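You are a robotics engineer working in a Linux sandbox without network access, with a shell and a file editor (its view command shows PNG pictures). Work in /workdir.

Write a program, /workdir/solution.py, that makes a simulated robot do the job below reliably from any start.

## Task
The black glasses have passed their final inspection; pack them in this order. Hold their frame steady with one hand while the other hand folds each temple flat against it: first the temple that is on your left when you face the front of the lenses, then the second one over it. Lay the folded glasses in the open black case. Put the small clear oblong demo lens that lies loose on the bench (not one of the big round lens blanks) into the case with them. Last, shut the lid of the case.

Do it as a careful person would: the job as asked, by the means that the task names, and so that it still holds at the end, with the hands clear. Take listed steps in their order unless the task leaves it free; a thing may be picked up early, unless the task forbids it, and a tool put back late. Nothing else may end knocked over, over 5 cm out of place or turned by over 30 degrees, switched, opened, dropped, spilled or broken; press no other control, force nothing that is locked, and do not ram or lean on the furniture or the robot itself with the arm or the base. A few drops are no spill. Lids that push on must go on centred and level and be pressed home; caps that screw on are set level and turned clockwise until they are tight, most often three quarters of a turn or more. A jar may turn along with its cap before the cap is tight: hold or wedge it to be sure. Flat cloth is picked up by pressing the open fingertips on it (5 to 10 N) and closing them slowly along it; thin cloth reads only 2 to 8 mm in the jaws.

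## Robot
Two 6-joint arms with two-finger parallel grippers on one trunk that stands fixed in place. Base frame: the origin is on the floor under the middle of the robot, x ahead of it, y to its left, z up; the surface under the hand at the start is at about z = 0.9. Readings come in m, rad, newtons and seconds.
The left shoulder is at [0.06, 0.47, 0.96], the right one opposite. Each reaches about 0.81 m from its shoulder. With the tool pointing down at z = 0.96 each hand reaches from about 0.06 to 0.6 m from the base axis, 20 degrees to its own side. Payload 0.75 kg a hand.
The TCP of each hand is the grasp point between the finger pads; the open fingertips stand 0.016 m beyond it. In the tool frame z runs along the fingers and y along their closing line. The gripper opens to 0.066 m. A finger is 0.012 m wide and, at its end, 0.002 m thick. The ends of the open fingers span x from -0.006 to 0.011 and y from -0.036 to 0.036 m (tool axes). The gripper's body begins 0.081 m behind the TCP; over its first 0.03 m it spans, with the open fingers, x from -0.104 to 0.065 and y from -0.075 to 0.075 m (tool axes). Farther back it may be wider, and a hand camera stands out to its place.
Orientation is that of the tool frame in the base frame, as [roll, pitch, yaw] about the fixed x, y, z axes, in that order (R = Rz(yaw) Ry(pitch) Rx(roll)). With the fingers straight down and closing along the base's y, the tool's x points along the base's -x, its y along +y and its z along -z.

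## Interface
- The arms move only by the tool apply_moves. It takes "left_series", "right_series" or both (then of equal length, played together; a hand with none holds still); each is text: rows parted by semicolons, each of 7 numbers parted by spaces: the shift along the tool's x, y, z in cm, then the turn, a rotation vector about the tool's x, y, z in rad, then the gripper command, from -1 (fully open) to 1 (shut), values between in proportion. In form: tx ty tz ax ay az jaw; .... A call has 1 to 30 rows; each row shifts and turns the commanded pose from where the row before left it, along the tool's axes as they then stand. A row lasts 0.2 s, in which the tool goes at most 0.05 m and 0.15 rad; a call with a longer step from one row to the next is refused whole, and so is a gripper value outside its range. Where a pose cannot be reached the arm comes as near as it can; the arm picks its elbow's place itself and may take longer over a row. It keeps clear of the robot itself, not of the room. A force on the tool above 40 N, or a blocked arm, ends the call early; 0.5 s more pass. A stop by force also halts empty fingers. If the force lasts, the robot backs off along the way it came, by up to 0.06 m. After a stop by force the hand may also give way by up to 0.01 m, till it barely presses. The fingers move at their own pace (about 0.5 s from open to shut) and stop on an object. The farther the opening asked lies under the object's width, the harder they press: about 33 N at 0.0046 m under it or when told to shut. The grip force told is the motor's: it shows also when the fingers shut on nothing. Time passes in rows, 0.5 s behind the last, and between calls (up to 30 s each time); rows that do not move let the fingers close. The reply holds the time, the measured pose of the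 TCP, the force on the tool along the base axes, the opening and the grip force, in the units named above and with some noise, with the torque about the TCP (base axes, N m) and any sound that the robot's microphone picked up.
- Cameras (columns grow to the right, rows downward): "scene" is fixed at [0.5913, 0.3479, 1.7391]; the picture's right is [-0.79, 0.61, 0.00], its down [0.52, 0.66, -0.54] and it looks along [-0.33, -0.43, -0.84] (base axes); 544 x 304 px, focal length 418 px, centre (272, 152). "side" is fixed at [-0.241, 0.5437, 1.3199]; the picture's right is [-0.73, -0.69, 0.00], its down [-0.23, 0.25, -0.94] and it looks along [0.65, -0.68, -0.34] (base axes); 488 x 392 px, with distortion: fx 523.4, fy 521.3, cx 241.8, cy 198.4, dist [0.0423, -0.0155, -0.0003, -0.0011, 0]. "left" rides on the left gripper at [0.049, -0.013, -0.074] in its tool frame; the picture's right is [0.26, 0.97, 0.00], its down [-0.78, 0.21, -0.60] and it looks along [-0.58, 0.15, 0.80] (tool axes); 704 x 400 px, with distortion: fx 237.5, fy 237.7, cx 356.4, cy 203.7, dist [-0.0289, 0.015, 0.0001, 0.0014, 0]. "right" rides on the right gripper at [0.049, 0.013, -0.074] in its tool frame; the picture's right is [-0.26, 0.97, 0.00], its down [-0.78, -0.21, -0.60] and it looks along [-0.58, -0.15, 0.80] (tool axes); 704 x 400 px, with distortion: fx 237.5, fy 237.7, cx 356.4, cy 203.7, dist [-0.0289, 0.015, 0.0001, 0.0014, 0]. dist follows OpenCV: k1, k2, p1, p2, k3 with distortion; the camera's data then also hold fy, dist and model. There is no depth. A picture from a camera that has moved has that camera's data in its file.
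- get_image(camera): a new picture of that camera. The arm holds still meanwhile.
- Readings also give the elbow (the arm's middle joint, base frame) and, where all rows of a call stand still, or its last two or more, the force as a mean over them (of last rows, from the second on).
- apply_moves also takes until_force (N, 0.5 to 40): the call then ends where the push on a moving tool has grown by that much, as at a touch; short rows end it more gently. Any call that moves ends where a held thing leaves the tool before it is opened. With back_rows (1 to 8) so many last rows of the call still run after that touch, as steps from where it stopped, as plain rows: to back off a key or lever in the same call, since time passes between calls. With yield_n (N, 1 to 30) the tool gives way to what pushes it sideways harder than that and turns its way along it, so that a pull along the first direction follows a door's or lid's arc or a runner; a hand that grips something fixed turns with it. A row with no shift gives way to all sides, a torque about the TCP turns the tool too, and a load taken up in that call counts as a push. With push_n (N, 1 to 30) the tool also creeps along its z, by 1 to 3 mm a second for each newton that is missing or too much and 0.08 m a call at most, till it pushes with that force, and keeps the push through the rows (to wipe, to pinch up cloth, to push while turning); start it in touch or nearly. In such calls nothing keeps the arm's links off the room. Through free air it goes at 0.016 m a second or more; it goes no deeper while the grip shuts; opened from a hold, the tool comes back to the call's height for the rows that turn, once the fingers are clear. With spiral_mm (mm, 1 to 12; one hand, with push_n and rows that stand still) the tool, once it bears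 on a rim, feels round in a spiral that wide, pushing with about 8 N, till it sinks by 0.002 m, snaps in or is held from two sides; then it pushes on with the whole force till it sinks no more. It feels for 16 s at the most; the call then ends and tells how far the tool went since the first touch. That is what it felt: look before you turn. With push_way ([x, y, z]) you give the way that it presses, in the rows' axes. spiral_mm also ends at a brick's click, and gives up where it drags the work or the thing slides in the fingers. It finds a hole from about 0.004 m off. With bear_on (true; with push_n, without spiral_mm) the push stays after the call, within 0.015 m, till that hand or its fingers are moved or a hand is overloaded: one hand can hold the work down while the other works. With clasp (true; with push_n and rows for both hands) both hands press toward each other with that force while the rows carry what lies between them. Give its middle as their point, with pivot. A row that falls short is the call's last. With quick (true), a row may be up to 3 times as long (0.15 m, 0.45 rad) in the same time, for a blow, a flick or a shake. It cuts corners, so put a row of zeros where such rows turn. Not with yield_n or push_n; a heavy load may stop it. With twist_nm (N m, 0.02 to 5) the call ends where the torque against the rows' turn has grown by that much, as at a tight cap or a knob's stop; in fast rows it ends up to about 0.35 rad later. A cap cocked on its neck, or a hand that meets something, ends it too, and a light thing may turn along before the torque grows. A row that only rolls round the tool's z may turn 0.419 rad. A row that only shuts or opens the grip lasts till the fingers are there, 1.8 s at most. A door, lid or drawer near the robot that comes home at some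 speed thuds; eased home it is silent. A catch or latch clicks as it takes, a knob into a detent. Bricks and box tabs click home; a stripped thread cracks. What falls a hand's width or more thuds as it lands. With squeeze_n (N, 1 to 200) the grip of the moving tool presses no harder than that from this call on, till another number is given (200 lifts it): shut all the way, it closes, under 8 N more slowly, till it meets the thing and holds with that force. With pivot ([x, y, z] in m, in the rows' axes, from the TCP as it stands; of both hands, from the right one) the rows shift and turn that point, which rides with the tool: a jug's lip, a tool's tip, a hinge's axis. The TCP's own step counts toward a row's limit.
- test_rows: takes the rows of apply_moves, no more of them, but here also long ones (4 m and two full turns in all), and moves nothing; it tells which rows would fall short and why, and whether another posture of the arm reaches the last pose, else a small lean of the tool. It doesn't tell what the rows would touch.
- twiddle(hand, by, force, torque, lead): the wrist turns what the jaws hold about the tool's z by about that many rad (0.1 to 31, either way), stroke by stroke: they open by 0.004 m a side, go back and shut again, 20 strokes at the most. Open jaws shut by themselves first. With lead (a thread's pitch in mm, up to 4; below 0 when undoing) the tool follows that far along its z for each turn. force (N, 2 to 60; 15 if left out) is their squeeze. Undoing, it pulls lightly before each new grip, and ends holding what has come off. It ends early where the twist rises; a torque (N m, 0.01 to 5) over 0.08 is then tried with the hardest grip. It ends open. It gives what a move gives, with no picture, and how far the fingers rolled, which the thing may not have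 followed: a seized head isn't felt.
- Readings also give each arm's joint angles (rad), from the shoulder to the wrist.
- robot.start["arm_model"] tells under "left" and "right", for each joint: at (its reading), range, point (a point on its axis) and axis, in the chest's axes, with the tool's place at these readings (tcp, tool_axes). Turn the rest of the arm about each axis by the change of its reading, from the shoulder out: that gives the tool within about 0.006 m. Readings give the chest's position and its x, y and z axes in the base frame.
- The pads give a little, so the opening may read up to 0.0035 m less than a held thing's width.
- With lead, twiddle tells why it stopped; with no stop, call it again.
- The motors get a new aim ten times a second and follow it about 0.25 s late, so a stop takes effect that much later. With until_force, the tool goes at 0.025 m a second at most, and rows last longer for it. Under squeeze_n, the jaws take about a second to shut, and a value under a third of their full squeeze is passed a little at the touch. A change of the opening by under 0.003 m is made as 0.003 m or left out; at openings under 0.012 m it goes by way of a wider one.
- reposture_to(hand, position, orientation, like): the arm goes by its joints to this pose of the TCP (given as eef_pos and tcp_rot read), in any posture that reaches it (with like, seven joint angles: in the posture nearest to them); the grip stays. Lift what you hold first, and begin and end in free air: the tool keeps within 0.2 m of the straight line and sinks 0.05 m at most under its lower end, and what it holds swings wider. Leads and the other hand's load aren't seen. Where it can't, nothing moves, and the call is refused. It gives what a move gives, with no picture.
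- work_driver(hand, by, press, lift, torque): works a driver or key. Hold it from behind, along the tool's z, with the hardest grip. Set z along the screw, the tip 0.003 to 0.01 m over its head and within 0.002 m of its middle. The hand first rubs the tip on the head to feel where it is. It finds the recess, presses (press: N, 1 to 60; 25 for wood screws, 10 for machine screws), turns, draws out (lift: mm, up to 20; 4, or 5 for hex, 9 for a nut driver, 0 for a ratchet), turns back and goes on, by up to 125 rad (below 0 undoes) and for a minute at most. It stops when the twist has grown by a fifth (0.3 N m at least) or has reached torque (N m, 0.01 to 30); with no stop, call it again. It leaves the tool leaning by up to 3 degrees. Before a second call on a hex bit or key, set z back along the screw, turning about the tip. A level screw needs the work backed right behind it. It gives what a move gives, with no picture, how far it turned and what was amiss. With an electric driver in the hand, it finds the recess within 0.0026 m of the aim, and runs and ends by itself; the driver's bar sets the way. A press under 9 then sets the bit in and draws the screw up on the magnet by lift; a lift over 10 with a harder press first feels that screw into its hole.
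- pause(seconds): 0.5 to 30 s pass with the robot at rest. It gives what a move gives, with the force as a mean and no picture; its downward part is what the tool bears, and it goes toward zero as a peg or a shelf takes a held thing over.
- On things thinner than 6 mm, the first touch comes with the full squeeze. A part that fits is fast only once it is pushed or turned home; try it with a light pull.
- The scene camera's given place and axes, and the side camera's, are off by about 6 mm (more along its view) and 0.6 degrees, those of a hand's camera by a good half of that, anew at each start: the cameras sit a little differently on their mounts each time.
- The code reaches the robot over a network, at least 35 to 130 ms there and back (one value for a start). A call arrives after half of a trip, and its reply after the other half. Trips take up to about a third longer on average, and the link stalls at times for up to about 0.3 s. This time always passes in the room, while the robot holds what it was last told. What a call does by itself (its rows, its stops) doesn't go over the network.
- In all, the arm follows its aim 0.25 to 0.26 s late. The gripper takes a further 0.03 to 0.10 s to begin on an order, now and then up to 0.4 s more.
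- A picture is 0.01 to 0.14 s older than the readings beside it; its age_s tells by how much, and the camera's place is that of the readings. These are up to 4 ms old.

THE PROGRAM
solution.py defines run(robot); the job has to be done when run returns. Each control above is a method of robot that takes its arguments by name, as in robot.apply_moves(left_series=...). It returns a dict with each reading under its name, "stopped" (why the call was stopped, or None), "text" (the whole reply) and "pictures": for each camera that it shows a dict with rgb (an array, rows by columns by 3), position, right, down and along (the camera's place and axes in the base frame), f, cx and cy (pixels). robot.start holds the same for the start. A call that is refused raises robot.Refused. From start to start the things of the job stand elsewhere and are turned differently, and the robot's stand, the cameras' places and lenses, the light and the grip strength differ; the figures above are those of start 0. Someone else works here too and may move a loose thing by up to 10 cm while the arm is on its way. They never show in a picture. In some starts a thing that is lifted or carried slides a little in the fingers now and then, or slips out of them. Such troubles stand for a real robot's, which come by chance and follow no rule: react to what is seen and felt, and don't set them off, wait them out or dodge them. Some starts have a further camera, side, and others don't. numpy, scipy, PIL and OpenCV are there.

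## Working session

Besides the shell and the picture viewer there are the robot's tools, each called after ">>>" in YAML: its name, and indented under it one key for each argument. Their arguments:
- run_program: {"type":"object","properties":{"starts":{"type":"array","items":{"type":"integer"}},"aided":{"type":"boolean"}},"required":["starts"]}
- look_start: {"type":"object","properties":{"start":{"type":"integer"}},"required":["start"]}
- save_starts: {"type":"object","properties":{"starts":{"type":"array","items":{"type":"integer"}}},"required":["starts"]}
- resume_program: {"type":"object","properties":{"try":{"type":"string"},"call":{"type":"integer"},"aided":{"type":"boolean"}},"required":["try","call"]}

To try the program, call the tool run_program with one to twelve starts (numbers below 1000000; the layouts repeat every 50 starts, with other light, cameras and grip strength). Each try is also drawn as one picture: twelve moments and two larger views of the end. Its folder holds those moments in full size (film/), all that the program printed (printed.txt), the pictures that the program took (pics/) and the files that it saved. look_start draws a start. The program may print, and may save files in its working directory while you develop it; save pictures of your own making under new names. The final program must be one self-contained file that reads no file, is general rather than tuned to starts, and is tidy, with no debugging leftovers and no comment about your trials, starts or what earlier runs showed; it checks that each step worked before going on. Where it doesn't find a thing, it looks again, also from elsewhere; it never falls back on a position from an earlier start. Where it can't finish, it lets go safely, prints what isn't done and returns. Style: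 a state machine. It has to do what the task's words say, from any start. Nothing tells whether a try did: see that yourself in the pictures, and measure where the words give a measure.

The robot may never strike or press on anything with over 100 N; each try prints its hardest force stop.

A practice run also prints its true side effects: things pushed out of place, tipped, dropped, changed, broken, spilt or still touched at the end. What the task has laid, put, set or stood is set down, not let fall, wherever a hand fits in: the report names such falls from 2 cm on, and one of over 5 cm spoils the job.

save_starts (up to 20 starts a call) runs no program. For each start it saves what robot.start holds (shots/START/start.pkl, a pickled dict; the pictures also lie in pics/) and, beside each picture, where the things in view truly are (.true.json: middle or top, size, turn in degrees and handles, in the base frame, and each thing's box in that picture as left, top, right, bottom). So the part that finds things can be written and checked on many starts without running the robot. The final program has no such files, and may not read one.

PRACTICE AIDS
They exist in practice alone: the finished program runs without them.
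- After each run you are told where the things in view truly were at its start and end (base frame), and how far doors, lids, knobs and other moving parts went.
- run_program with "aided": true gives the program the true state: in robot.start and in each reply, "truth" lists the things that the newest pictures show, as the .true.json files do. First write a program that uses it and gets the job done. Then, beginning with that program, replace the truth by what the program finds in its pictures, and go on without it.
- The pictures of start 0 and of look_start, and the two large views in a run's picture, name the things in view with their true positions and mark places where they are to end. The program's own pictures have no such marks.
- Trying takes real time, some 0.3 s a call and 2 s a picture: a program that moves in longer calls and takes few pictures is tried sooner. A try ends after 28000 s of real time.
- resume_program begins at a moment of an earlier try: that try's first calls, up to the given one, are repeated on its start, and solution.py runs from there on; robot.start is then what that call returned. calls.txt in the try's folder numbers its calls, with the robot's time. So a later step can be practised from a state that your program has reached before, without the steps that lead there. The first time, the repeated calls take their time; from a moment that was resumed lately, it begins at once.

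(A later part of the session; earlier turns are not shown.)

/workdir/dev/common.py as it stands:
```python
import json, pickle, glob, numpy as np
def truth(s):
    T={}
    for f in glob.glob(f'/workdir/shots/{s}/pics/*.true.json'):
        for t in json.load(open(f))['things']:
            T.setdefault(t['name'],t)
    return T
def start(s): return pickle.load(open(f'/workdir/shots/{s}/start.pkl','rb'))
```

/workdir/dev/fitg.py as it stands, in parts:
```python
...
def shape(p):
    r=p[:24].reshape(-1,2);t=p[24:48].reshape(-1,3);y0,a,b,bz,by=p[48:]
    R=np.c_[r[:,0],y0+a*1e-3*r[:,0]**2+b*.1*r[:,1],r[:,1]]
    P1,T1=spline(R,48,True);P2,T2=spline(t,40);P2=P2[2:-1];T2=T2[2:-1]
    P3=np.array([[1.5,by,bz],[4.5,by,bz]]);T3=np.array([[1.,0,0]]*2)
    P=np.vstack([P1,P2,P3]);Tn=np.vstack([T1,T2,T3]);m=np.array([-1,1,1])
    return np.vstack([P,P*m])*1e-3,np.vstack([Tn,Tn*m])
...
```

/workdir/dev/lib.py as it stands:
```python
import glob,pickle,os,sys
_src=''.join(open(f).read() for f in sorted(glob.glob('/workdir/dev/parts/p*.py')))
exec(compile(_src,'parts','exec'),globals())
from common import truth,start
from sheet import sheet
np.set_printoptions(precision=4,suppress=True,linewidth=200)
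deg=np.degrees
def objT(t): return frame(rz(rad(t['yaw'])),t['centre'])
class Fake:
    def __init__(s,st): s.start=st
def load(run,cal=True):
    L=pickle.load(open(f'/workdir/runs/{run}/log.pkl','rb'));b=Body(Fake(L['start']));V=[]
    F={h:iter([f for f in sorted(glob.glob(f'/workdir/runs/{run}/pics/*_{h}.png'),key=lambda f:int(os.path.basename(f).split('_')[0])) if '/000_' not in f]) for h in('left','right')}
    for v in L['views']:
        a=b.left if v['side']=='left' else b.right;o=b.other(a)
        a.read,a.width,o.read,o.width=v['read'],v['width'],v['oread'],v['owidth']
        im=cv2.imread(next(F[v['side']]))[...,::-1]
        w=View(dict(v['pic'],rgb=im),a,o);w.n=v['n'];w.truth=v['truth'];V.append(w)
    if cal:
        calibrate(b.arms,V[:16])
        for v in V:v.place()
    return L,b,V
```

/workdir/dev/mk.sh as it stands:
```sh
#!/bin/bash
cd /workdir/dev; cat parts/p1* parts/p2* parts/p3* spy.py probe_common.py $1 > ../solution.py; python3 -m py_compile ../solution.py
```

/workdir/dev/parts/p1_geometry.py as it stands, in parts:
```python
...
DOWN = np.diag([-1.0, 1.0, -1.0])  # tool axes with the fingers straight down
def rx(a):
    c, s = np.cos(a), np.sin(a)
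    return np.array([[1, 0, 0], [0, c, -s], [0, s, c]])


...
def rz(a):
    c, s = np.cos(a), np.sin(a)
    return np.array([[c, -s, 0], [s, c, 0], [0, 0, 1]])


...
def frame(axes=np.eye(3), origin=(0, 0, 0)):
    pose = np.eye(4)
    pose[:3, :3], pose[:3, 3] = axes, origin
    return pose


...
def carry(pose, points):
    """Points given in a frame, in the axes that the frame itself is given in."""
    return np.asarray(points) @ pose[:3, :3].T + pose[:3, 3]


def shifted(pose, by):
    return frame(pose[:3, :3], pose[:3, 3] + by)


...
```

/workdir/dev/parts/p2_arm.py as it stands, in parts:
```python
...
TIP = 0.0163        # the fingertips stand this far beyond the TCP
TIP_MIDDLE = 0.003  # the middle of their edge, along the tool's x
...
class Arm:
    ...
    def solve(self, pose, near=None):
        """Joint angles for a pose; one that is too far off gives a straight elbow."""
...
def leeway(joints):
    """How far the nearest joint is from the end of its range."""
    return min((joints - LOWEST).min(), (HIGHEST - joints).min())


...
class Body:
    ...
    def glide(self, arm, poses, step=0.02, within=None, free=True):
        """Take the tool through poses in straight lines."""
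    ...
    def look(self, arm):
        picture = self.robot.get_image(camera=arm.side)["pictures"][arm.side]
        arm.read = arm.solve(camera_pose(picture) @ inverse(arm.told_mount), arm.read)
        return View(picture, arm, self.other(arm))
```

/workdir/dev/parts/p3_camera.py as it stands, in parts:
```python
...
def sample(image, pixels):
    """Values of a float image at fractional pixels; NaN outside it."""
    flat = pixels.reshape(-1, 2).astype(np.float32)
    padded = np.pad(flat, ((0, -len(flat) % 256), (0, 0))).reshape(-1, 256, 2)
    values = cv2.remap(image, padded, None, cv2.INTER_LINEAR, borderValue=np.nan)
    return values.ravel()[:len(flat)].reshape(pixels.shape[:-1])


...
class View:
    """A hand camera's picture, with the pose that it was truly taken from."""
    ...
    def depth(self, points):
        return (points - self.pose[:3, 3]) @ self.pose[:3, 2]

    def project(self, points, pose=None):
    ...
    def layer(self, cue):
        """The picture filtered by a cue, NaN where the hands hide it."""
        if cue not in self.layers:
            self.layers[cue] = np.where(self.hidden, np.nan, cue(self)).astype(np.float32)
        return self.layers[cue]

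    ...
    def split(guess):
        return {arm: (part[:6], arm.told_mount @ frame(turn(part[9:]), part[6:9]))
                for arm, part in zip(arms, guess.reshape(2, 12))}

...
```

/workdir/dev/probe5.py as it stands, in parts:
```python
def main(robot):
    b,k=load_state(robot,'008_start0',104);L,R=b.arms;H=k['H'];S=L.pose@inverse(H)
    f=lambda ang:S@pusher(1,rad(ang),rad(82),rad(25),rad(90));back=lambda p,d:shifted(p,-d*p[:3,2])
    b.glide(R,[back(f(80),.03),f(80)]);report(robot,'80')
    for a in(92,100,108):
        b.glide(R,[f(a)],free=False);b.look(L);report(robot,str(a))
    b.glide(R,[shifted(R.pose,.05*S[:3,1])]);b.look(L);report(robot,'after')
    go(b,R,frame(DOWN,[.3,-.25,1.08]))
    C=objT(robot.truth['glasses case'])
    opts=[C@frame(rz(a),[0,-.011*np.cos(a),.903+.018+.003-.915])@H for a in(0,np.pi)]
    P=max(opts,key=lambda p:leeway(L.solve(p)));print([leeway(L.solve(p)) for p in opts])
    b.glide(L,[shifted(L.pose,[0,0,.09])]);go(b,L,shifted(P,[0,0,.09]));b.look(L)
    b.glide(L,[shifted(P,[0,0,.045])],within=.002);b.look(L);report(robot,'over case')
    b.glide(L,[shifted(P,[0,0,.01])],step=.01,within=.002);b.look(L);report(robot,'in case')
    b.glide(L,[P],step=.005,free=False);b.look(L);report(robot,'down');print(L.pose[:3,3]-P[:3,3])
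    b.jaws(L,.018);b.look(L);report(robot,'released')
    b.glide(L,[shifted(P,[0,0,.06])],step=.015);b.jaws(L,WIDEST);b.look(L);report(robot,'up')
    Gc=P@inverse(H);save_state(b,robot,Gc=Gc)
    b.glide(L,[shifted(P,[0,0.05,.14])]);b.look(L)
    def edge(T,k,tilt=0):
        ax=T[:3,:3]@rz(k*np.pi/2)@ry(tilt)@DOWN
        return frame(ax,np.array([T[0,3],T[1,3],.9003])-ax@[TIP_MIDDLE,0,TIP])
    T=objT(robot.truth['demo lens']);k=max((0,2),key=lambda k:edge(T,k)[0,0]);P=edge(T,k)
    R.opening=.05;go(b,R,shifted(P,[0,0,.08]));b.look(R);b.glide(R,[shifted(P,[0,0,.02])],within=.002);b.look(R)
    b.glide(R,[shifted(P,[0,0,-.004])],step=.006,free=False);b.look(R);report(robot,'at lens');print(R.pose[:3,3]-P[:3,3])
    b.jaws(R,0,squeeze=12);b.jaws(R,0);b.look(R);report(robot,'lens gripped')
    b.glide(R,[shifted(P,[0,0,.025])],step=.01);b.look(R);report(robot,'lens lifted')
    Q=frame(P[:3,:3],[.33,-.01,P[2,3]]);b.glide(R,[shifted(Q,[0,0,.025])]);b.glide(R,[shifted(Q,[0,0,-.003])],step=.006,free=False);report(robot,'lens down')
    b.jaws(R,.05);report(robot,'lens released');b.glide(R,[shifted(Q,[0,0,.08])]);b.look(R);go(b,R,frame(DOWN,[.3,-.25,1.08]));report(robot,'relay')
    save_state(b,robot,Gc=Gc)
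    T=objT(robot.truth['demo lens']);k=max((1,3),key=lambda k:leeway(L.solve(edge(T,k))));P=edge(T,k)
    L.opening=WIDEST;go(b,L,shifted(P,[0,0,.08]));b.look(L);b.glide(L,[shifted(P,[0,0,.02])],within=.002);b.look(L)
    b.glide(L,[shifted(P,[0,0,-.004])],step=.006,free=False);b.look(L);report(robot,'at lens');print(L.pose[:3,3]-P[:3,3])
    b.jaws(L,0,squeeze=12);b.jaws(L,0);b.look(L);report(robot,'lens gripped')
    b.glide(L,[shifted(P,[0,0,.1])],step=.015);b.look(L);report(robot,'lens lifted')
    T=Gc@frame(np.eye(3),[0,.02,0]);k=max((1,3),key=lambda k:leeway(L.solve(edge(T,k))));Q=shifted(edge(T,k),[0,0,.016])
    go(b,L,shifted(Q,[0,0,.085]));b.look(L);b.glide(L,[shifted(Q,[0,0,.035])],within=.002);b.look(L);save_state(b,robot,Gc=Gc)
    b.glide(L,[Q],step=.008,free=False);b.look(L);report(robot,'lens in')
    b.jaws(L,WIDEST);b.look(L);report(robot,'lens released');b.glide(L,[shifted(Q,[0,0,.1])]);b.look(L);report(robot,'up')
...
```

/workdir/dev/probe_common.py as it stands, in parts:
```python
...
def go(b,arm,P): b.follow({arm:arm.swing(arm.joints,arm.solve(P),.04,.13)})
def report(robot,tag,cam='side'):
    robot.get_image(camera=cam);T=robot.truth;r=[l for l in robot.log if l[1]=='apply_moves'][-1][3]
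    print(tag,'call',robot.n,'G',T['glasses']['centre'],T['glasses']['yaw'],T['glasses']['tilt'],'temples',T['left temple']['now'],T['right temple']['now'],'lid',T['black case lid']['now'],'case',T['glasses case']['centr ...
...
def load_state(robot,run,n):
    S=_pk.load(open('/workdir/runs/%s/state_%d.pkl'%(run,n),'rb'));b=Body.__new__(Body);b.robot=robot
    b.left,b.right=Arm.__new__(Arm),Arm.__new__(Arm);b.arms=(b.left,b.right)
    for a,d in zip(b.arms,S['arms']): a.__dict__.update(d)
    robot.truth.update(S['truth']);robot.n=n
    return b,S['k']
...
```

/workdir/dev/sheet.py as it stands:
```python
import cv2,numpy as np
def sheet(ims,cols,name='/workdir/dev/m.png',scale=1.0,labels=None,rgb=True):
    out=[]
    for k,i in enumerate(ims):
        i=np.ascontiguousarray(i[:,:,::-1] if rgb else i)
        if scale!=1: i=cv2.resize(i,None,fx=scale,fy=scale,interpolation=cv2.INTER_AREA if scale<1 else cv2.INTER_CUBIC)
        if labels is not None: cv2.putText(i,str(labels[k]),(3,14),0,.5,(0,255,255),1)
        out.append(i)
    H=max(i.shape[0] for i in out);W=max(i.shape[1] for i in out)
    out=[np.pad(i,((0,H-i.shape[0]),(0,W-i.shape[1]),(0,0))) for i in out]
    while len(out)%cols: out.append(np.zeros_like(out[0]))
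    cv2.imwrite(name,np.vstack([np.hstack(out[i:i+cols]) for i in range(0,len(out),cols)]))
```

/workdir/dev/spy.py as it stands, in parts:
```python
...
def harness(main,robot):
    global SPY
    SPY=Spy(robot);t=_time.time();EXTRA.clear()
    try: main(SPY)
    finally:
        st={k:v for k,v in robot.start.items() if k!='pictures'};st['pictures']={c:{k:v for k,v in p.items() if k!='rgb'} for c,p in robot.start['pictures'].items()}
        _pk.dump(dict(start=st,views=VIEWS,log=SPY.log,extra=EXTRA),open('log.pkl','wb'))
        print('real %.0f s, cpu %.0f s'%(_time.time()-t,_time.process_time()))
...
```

View /workdir/dev/m.png

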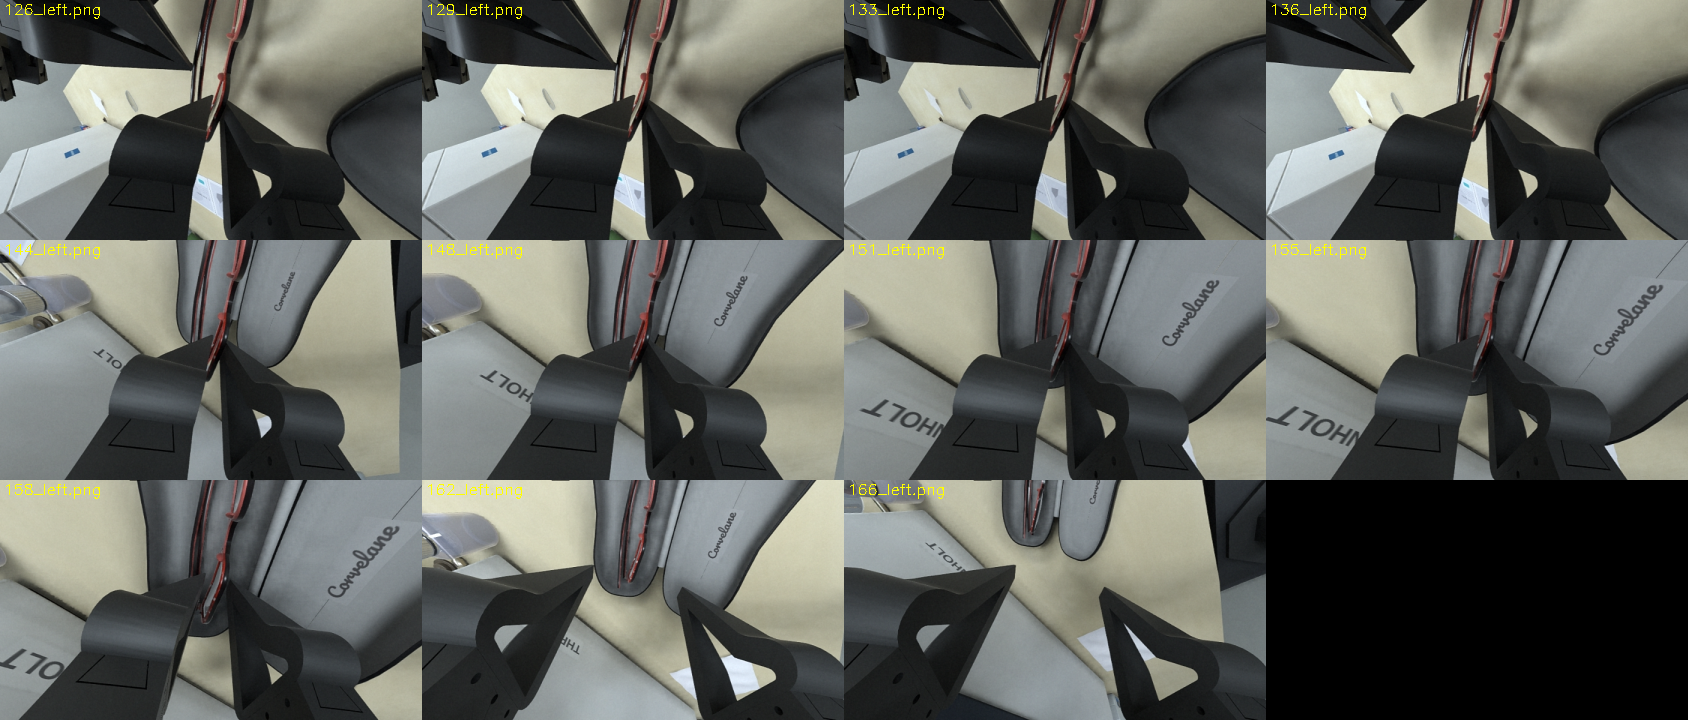

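```bash
cd /workdir/dev; python3 - <<'EOF'
s=open('probe5.py').read()
i=s.index("    b.glide(L,[shifted(P,[0,0.05,.14])])")
s="def main(robot):\n    b,k=load_state(robot,'009_start0',141);L,R=b.arms;Gc=k['Gc']\n"+s[i:].replace("shifted(P,[0,0.05,.14])","shifted(L.pose,[-.03,0.05,.08])").replace("k=max((0,2),key=lambda k:edge(T,k)[0,0])","k=2")
open('probe5.py','w').write(s)
EOF
./mk.sh probe5.py
```

```text
(no output)
```

>>> resume_program:
  try: "009_start0"
  call: 141
  aided: true

```text
start 0: the program crashed; ended at 162 s after 38 calls; force stops 0; side effects: demo lens is still touched; picture: runs/010_start0/film.png
truly, at the start (base frame, m): glasses middle [0.298, -0.034, 0.918], turned -123.0 degrees; left temple middle [0.396, -0.014, 0.907], turned to 0.0 degrees (shut 0.0, open 89.0); right temple middle [0.32, -0.131, 0.907], turned to 0.0 degrees (shut 0.0, open 89.0); black glasses case top [0.423, 0.155, 0.903], turned 46.0 degrees; demo lens middle [0.364, -0.273, 0.902], turned -154.0 degrees; glasses case middle [0.422, 0.156, 0.915], turned 46.0 degrees; black case lid middle [0.368, 0.209, 0.946], turned to 138.0 degrees (shut 0.0, open 138.0); spray button middle [0.57, 0.064, 0.982], slid to -0.0 (shut 0.0, open 0.005); lens spray middle [0.57, 0.064, 0.938], turned -90.0 degrees; lens envelope middle [0.547, -0.12, 0.9], turned -92.0 degrees; lens envelope middle [0.548, -0.028, 0.9], turned -92.0 degrees; lid middle [0.656, 0.0, 1.037], turned -82.0 degrees; precision screwdriver middle [0.609, 0.022, 0.904], turned -29.0 degrees; rinse bottle middle [0.656, 0.0, 0.97], turned -82.0 degrees
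truly, at the end (base frame, m): glasses middle [0.416, 0.164, 0.921], turned -137.0 degrees; left temple middle [0.425, 0.157, 0.91], turned to 89.0 degrees (shut 0.0, open 89.0); right temple middle [0.424, 0.151, 0.91], turned to 85.2 degrees (shut 0.0, open 89.0); black glasses case top [0.423, 0.155, 0.903], turned 46.0 degrees; demo lens middle [0.331, -0.011, 0.902], turned -153.0 degrees; glasses case middle [0.422, 0.156, 0.915], turned 46.0 degrees; black case lid middle [0.368, 0.209, 0.946], turned to 138.0 degrees (shut 0.0, open 138.0); lens envelope middle [0.548, -0.028, 0.9], turned -92.0 degrees; lens envelope middle [0.547, -0.12, 0.9], turned -92.0 degrees; lens spray middle [0.57, 0.064, 0.938], turned -90.0 degrees; precision screwdriver middle [0.609, 0.022, 0.904], turned -29.0 degrees; rinse bottle middle [0.656, 0.0, 0.97], turned -82.0 degrees; used lens block middle [0.656, 0.056, 0.904], turned -90.0 degrees; lid middle [0.656, 0.0, 1.037], turned -82.0 degrees; order card middle [0.541, -0.517, 1.148], turned -89.0 degrees; pliers middle [0.633, -0.222, 0.905], turned -106.0 degrees
truly, parts that move: left temple turns from 0 (shut) to 89 (open) degrees: 0 at the start, 0 to 89 on the way, 89 at the end; right temple turns from 0 (shut) to 89 (open) degrees: 0 at the start, 0 to 85.3 on the way, 85.2 at the end; black case lid turns from 0 (shut) to 138 (open) degrees: 138 at the start, 138 to 138 on the way, 138 at the end; spray button slides from 0 (shut) to 5 (open) mm: -0 at the start, -0 to -0 on the way, -0 at the end; pliers handle turns from 0 (shut) to 30 (open) degrees: 0 at the start, 0 to 0 on the way, 0 at the end
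at lens call 150 G [0.416, 0.164, 0.921] -137.0 0 temples 89.0 85.2 lid 138.0 case [0.422, 0.156, 0.915] 0 lens [0.364, -0.273, 0.902] 0 w 0.0659 0.0496 0.1
[-0.0002  0.0006  0.0004]
lens gripped call 154 G [0.416, 0.164, 0.921] -137.0 0 temples 89.0 85.2 lid 138.0 case [0.422, 0.156, 0.915] 0 lens [0.362, -0.269, 0.902] 0 w 0.0659 0.0313 0.0
lens lifted call 157 G [0.416, 0.164, 0.921] -137.0 0 temples 89.0 85.2 lid 138.0 case [0.422, 0.156, 0.915] 0 lens [0.363, -0.271, 0.929] 0 w 0.0659 0.0313 0.1
lens down call 160 G [0.416, 0.164, 0.921] -137.0 0 temples 89.0 85.2 lid 138.0 case [0.422, 0.156, 0.915] 0 lens [0.329, -0.01, 0.903] 0 w 0.0659 0.0313 0.0
lens released call 162 G [0.416, 0.164, 0.921] -137.0 0 temples 89.0 85.2 lid 138.0 case [0.422, 0.156, 0.915] 0 lens [0.329, -0.01, 0.902] 0 w 0.0659 0.0491 0.1
relay call 166 G [0.416, 0.164, 0.921] -137.0 0 temples 89.0 85.2 lid 138.0 case [0.422, 0.156, 0.915] 0 lens [0.329, -0.01, 0.902] 0 w 0.0659 0.0502 0.2
at lens call 175 G [0.416, 0.164, 0.921] -137.0 0 temples 89.0 85.2 lid 138.0 case [0.422, 0.156, 0.915] 0 lens [0.329, -0.01, 0.902] 0 w 0.0659 0.0502 0.0
[0.     0.0038 0.0018]
lens gripped call 179 G [0.416, 0.164, 0.921] -137.0 0 temples 89.0 85.2 lid 138.0 case [0.422, 0.156, 0.915] 0 lens [0.331, -0.011, 0.902] 0 w 0.0512 0.0502 9.9
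real 41 s, cpu 1 s
Traceback (most recent call last):
  File "solution.py", line 612, in run
    def run(robot): harness(main,robot)
                    ~~~~~~~^^^^^^^^^^^^
  File "solution.py", line 544, in harness
    try: main(SPY)
         ~~~~^^^^^
  File "solution.py", line 606, in main
    b.glide(L,[shifted(P,[0,0,.1])],step=.015);b.look(L);report(robot,'lens lifted')
    ~~~~~~~^^^^^^^^^^^^^^^^^^^^^^^^^^^^^^^^^^^
  File "solution.py", line 326, in glide
    raise Setback(f"the {arm.side} arm cannot go that way")
<run_path>.Setback: the left arm cannot go that way
```

```bash
cd /workdir/dev; python3 - <<'EOF'
s=open('probe5.py').read()
e=s[s.index("    def edge"):s.index("    T=objT(robot.truth['demo lens']);k=2")]
i=s.index("    T=objT(robot.truth['demo lens']);k=max((1,3)")
body=s[i:s.index("def run")].replace("shifted(P,[0,0,.08])","shifted(P,[-.02,.03,.06])").replace("shifted(P,[0,0,.1])],step=.015","shifted(P,[0,0,.02]),shifted(P,[-.03,.05,.1])],step=.015")
s="def main(robot):\n    b,k=load_state(robot,'010_start0',166);L,R=b.arms;Gc=k['Gc']\n"+e+body+'''
    C=objT(robot.truth['glasses case'])
    def lid(a,lean,yaw,pt=(.062,.022)):
        p=np.array([0,.038,.015])+rx(-rad(a))@np.array([0,-pt[0],pt[1]])
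        ax=rx(-rad(lean))@rz(rad(yaw))@DOWN
        return C@frame(ax,p-ax@[TIP_MIDDLE,0,TIP])
    for yaw in(0,90,180,270): print(yaw,[round(leeway(L.solve(lid(a,30,yaw))),2) for a in(150,90,0)])
    yaw=90 if min(leeway(L.solve(lid(a,30,90))) for a in(150,90,0))>0 else 270
    L.opening=0;P=lid(152,30,yaw);go(b,L,shifted(P,C[:3,1]*.03+[0,0,.09]));b.look(L);b.glide(L,[shifted(P,C[:3,1]*.02),P],within=.002);b.look(L);report(robot,'behind lid')
    for a in range(140,-11,-15):
        b.glide(L,[lid(a+7,30,yaw),lid(a,30,yaw)],free=False);b.look(L);report(robot,'lid %d'%a)
    b.glide(L,[shifted(L.pose,[0,0,.08])]);b.look(L);report(robot,'end','scene')
def run(robot): harness(main,robot)
'''
open('probe5.py','w').write(s)
EOF
./mk.sh probe5.py
```

```text
(no output)
```

>>> resume_program:
  try: "010_start0"
  call: 166
  aided: true

```text
start 0: the program ran to its end; ended at 192 s after 69 calls; force stops 0; side effects: none; picture: runs/011_start0/film.png
truly, at the start (base frame, m): glasses middle [0.298, -0.034, 0.918], turned -123.0 degrees; left temple middle [0.396, -0.014, 0.907], turned to 0.0 degrees (shut 0.0, open 89.0); right temple middle [0.32, -0.131, 0.907], turned to 0.0 degrees (shut 0.0, open 89.0); black glasses case top [0.423, 0.155, 0.903], turned 46.0 degrees; demo lens middle [0.364, -0.273, 0.902], turned -154.0 degrees; glasses case middle [0.422, 0.156, 0.915], turned 46.0 degrees; black case lid middle [0.368, 0.209, 0.946], turned to 138.0 degrees (shut 0.0, open 138.0); spray button middle [0.57, 0.064, 0.982], slid to -0.0 (shut 0.0, open 0.005); lens spray middle [0.57, 0.064, 0.938], turned -90.0 degrees; lens envelope middle [0.547, -0.12, 0.9], turned -92.0 degrees; lens envelope middle [0.548, -0.028, 0.9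], turned -92.0 degrees; lid middle [0.656, 0.0, 1.037], turned -82.0 degrees; precision screwdriver middle [0.609, 0.022, 0.904], turned -29.0 degrees; rinse bottle middle [0.656, 0.0, 0.97], turned -82.0 degrees
truly, at the end (base frame, m): black glasses case top [0.441, 0.138, 0.903], turned 47.0 degrees; glasses case middle [0.44, 0.139, 0.915], turned 47.0 degrees; black case lid middle [0.44, 0.139, 0.944], turned to -0.0 degrees (shut 0.0, open 138.0); lens spray middle [0.57, 0.064, 0.938], turned -90.0 degrees; lens envelope middle [0.548, -0.028, 0.9], turned -92.0 degrees; precision screwdriver middle [0.609, 0.022, 0.904], turned -29.0 degrees; rinse bottle middle [0.656, 0.0, 0.97], turned -82.0 degrees; used lens block middle [0.656, 0.056, 0.904], turned -90.0 degrees; lens envelope middle [0.547, -0.12, 0.9], turned -92.0 degrees; handbook middle [0.798, 0.059, 1.056], turned -92.0 degrees; order card middle [0.541, -0.517, 1.148], turned -89.0 degrees; backing strip middle [0.634, -0.246, 0.9], turned -94.0 degrees; pliers handle middle [0.639, -0.245, 0.905], turned to 0.0 degrees (shut 0.0, open 30.0); pliers middle [0.633, -0.222, 0.905], turned -106.0 degrees; lens cloth middle [0.362, -0.625, 0.901], its own corners [[0.35, -0.551, 0.903], [0.298, -0.665, 0.902], [0.373, -0.697, 0.903], [0.422, -0.584, 0.9]], 97% lying open
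truly, parts that move: left temple turns from 0 (shut) to 89 (open) degrees: 0 at the start, 0 to 89 on the way, 89 at the end; right temple turns from 0 (shut) to 89 (open) degrees: 0 at the start, 0 to 85.2 on the way, 85.2 at the end; black case lid turns from 0 (shut) to 138 (open) degrees: 138 at the start, -0 to 138 on the way, -0 at the end; spray button slides from 0 (shut) to 5 (open) mm: -0 at the start, -0 to -0 on the way, -0 at the end; pliers handle turns from 0 (shut) to 30 (open) degrees: 0 at the start, 0 to 0 on the way, 0 at the end
, 0.921] -137.0 0 temples 89.0 85.2 lid 138.0 case [0.422, 0.156, 0.915] 0 lens [0.43, 0.143, 0.911] 22 w 0.0659 0.0502 0.2
up call 194 G [0.416, 0.164, 0.921] -137.0 0 temples 89.0 85.2 lid 138.0 case [0.422, 0.156, 0.915] 0 lens [0.43, 0.143, 0.911] 22 w 0.0659 0.0502 0.0
0 [np.float64(0.25), np.float64(0.43), np.float64(0.36)]
90 [np.float64(-0.05), np.float64(-0.09), np.float64(-0.11)]
180 [np.float64(0.25), np.float64(0.43), np.float64(0.36)]
270 [np.float64(0.25), np.float64(0.44), np.float64(0.37)]
behind lid call 199 G [0.42, 0.16, 0.921] -137.0 0 temples 89.0 85.2 lid 137.6 case [0.427, 0.152, 0.915] 0 lens [0.435, 0.139, 0.911] 21 w 0.0013 0.0502 0.0
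lid 140 call 202 G [0.42, 0.16, 0.921] -137.0 0 temples 89.0 85.2 lid 134.9 case [0.427, 0.152, 0.915] 0 lens [0.435, 0.139, 0.911] 21 w 0.0 0.0502 25.6
lid 125 call 205 G [0.42, 0.16, 0.921] -137.0 0 temples 89.0 85.2 lid 123.5 case [0.427, 0.152, 0.915] 0 lens [0.435, 0.139, 0.911] 21 w 0.0 0.0502 25.3
lid 110 call 208 G [0.42, 0.16, 0.921] -137.0 0 temples 89.0 85.2 lid 111.4 case [0.428, 0.152, 0.915] 0 lens [0.436, 0.139, 0.911] 21 w 0.0 0.0502 26.0
lid 95 call 211 G [0.42, 0.16, 0.921] -137.0 0 temples 89.0 85.2 lid 106.3 case [0.435, 0.144, 0.915] 0 lens [0.444, 0.131, 0.911] 21 w 0.0 0.0502 25.6
lid 80 call 214 G [0.42, 0.16, 0.921] -137.0 0 temples 89.0 85.2 lid 94.6 case [0.438, 0.141, 0.915] 0 lens [0.446, 0.129, 0.911] 21 w 0.0 0.0502 25.9
lid 65 call 217 G [0.42, 0.16, 0.921] -137.0 0 temples 89.0 85.2 lid 79.4 case [0.438, 0.141, 0.915] 0 lens [0.446, 0.129, 0.911] 21 w 0.0 0.0502 26.1
lid 50 call 220 G [0.42, 0.16, 0.921] -137.0 0 temples 89.0 85.2 lid 62.7 case [0.438, 0.141, 0.915] 0 lens [0.446, 0.129, 0.911] 21 w 0.0 0.0502 25.6
lid 35 call 223 G [0.42, 0.16, 0.921] -137.0 0 temples 89.0 85.2 lid 47.0 case [0.438, 0.141, 0.915] 0 lens [0.446, 0.129, 0.911] 21 w 0.0 0.0502 25.9
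lid 20 call 226 G [0.42, 0.16, 0.921] -137.0 0 temples 89.0 85.2 lid 0.2 case [0.438, 0.141, 0.915] 0 lens [0.446, 0.129, 0.911] 21 w 0.0 0.0502 25.4
lid 5 call 229 G [0.42, 0.16, 0.921] -137.0 0 temples 89.0 85.2 lid 0.2 case [0.438, 0.141, 0.915] 0 lens [0.446, 0.129, 0.911] 21 w 0.0 0.0502 25.8
lid -10 call 232 G [0.42, 0.16, 0.921] -137.0 0 temples 89.0 85.2 lid -0.0 case [0.441, 0.138, 0.915] 0 lens [0.45, 0.126, 0.911] 21 w 0.0 0.0502 25.9
end call 235 G [0.42, 0.16, 0.921] -137.0 0 temples 89.0 85.2 lid -0.0 case [0.44, 0.139, 0.915] 0 lens [0.449, 0.126, 0.911] 21 w 0.0 0.0502 25.7
real 59 s, cpu 1 s
```

```bash
cd /workdir/dev; head -9 ../runs/011_start0/printed.txt|cut -c1-200; python3 - <<'EOF'
from lib import *
F=sorted(glob.glob('../runs/011_start0/pics/*_left.png'))
F=[f for f in F if '/000_' not in f]
print(len(F))
sheet([cv2.imread(F[i]) for i in(0,1,3,4,6,7,8,9,10,11,13,15,17,19,20,23)],4,scale=.6,rgb=False,labels=[os.path.basename(F[i]) for i in(0,1,3,4,6,7,8,9,10,11,13,15,17,19,20,23)])
L=pickle.load(open('../runs/011_start0/log.pkl','rb'))
for l in L['log']:
    t=l[3]['text']
    if l[1]=='apply_moves':
        x=[s for s in t.split('\n') if not s.startswith(('left_','right_','time','chest')) and 'joints allow' not in s]
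        if x: print(l[0],x)
EOF
```

```text
at lens call 173 G [0.416, 0.164, 0.921] -137.0 0 temples 89.0 85.2 lid 138.0 case [0.422, 0.156, 0.915] 0 lens [0.329, -0.01, 0.902] 0 w 0.0657 0.0502 0.2
[-0.0009  0.002   0.0018]
lens gripped call 177 G [0.416, 0.164, 0.921] -137.0 0 temples 89.0 85.2 lid 138.0 case [0.422, 0.156, 0.915] 0 lens [0.332, -0.01, 0.902] 0 w 0.0512 0.0502 10.4
lens lifted call 180 G [0.416, 0.164, 0.921] -137.0 0 temples 89.0 85.2 lid 138.0 case [0.422, 0.156, 0.915] 0 lens [0.297, 0.039, 1.001] 1 w 0.0512 0.0502 10.0
lens in call 188 G [0.416, 0.163, 0.921] -137.0 0 temples 89.0 85.2 lid 138.0 case [0.422, 0.156, 0.915] 0 lens [0.428, 0.146, 0.914] 5 w 0.0512 0.0502 9.9
lens released call 191 G [0.416, 0.163, 0.921] -137.0 0 temples 89.0 85.2 lid 138.0 case [0.422, 0.156, 0.915] 0 lens [0.43, 0.143, 0.911] 22 w 0.0659 0.0502 0.2
up call 194 G [0.416, 0.164, 0.921] -137.0 0 temples 89.0 85.2 lid 138.0 case [0.422, 0.156, 0.915] 0 lens [0.43, 0.143, 0.911] 22 w 0.0659 0.0502 0.0
0 [np.float64(0.25), np.float64(0.43), np.float64(0.36)]
90 [np.float64(-0.05), np.float64(-0.09), np.float64(-0.11)]
24
224 ['heard: click']
```

View /workdir/dev/m.png

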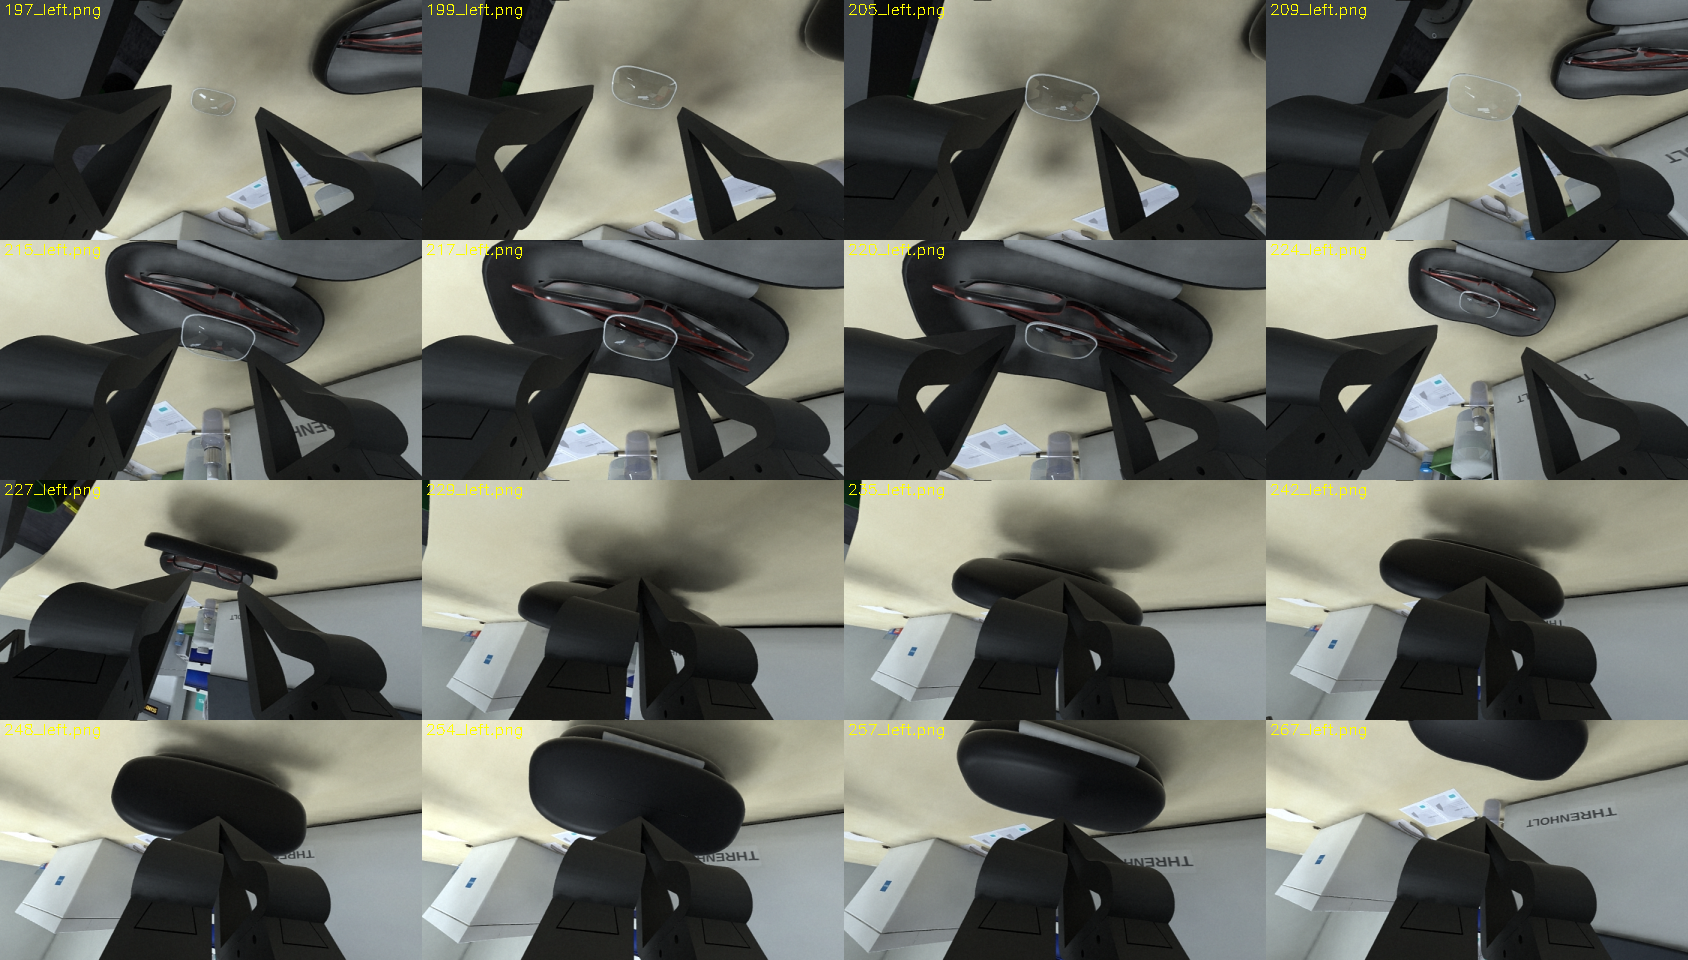

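```bash
cd /workdir/dev; cat >> lib.py <<'EOF'
def old_views(s):
    V,x=pickle.load(open(f'/workdir/dev/V{s}.pkl','rb'));st=start(s);out=[]
    for v in V:
        h=v['h'] if isinstance(v['h'],str) else ('left','right')[v['h']]
        p=st['pictures'][h];w=View.__new__(View);w.rgb=np.ascontiguousarray(v['rgb']);w.focal=np.array([p['f'],p['fy']]);w.centre=np.array([p['cx'],p['cy']]);w.bend=np.array(p['dist'],float)
        w.pose=v['M'];w.hidden=v['mask']>0;w.layers={};w.arm=h;out.append(w)
    return out
EOF
cat > hull.py <<'EOF'
from lib import *
ims=[]
for s in(0,3,8):
    V=old_views(s);C=objT(truth(s)['glasses case'])
    Lid=C@frame(rx(-rad(138)),[0,.038,.015])
    def sl(F,P):
        W=carry(F,P);S=np.zeros(W.shape[:-1]);N=S.copy()
        for v in V:
            g=v.layer(green);ref=np.nanpercentile(g,85);y=v.layer(yellowness);yr=np.nanmedian(y[g>.8*ref])
            a=sample(g,v.project(W));yy=sample(y,v.project(W));ok=np.isfinite(a)&(v.depth(W)>.03)
            S+=ok*np.nan_to_num((a>.45*ref)*(yy>yr-.12));N+=ok
        im=cv2.cvtColor((255*np.clip(S/8,0,1)).astype(np.uint8),cv2.COLOR_GRAY2RGB);im[::20,:,0]=255;im[:,::20,0]=255;return im
    u=np.arange(-.1,.1,.0005)
    g=lambda a,b:np.meshgrid(a,b)
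    y,z=g(np.arange(-.06,.14,.0005),np.arange(.075,-.025,-.0005));ims.append(sl(C,np.stack([0*y,y,z],-1)))
    x,z=g(u,np.arange(.075,-.025,-.0005));ims.append(sl(C,np.stack([x,0*x,z],-1)))
    y,z=g(np.arange(-.14,.06,.0005),np.arange(.07,-.03,-.0005));ims.append(sl(Lid,np.stack([0*y,y,z],-1)))
    x,z=g(u,np.arange(.07,-.03,-.0005));ims.append(sl(Lid,np.stack([x,0*x-.038,z],-1)))
sheet(ims,4)
EOF
python3 hull.py
```

```text
(no output)
```

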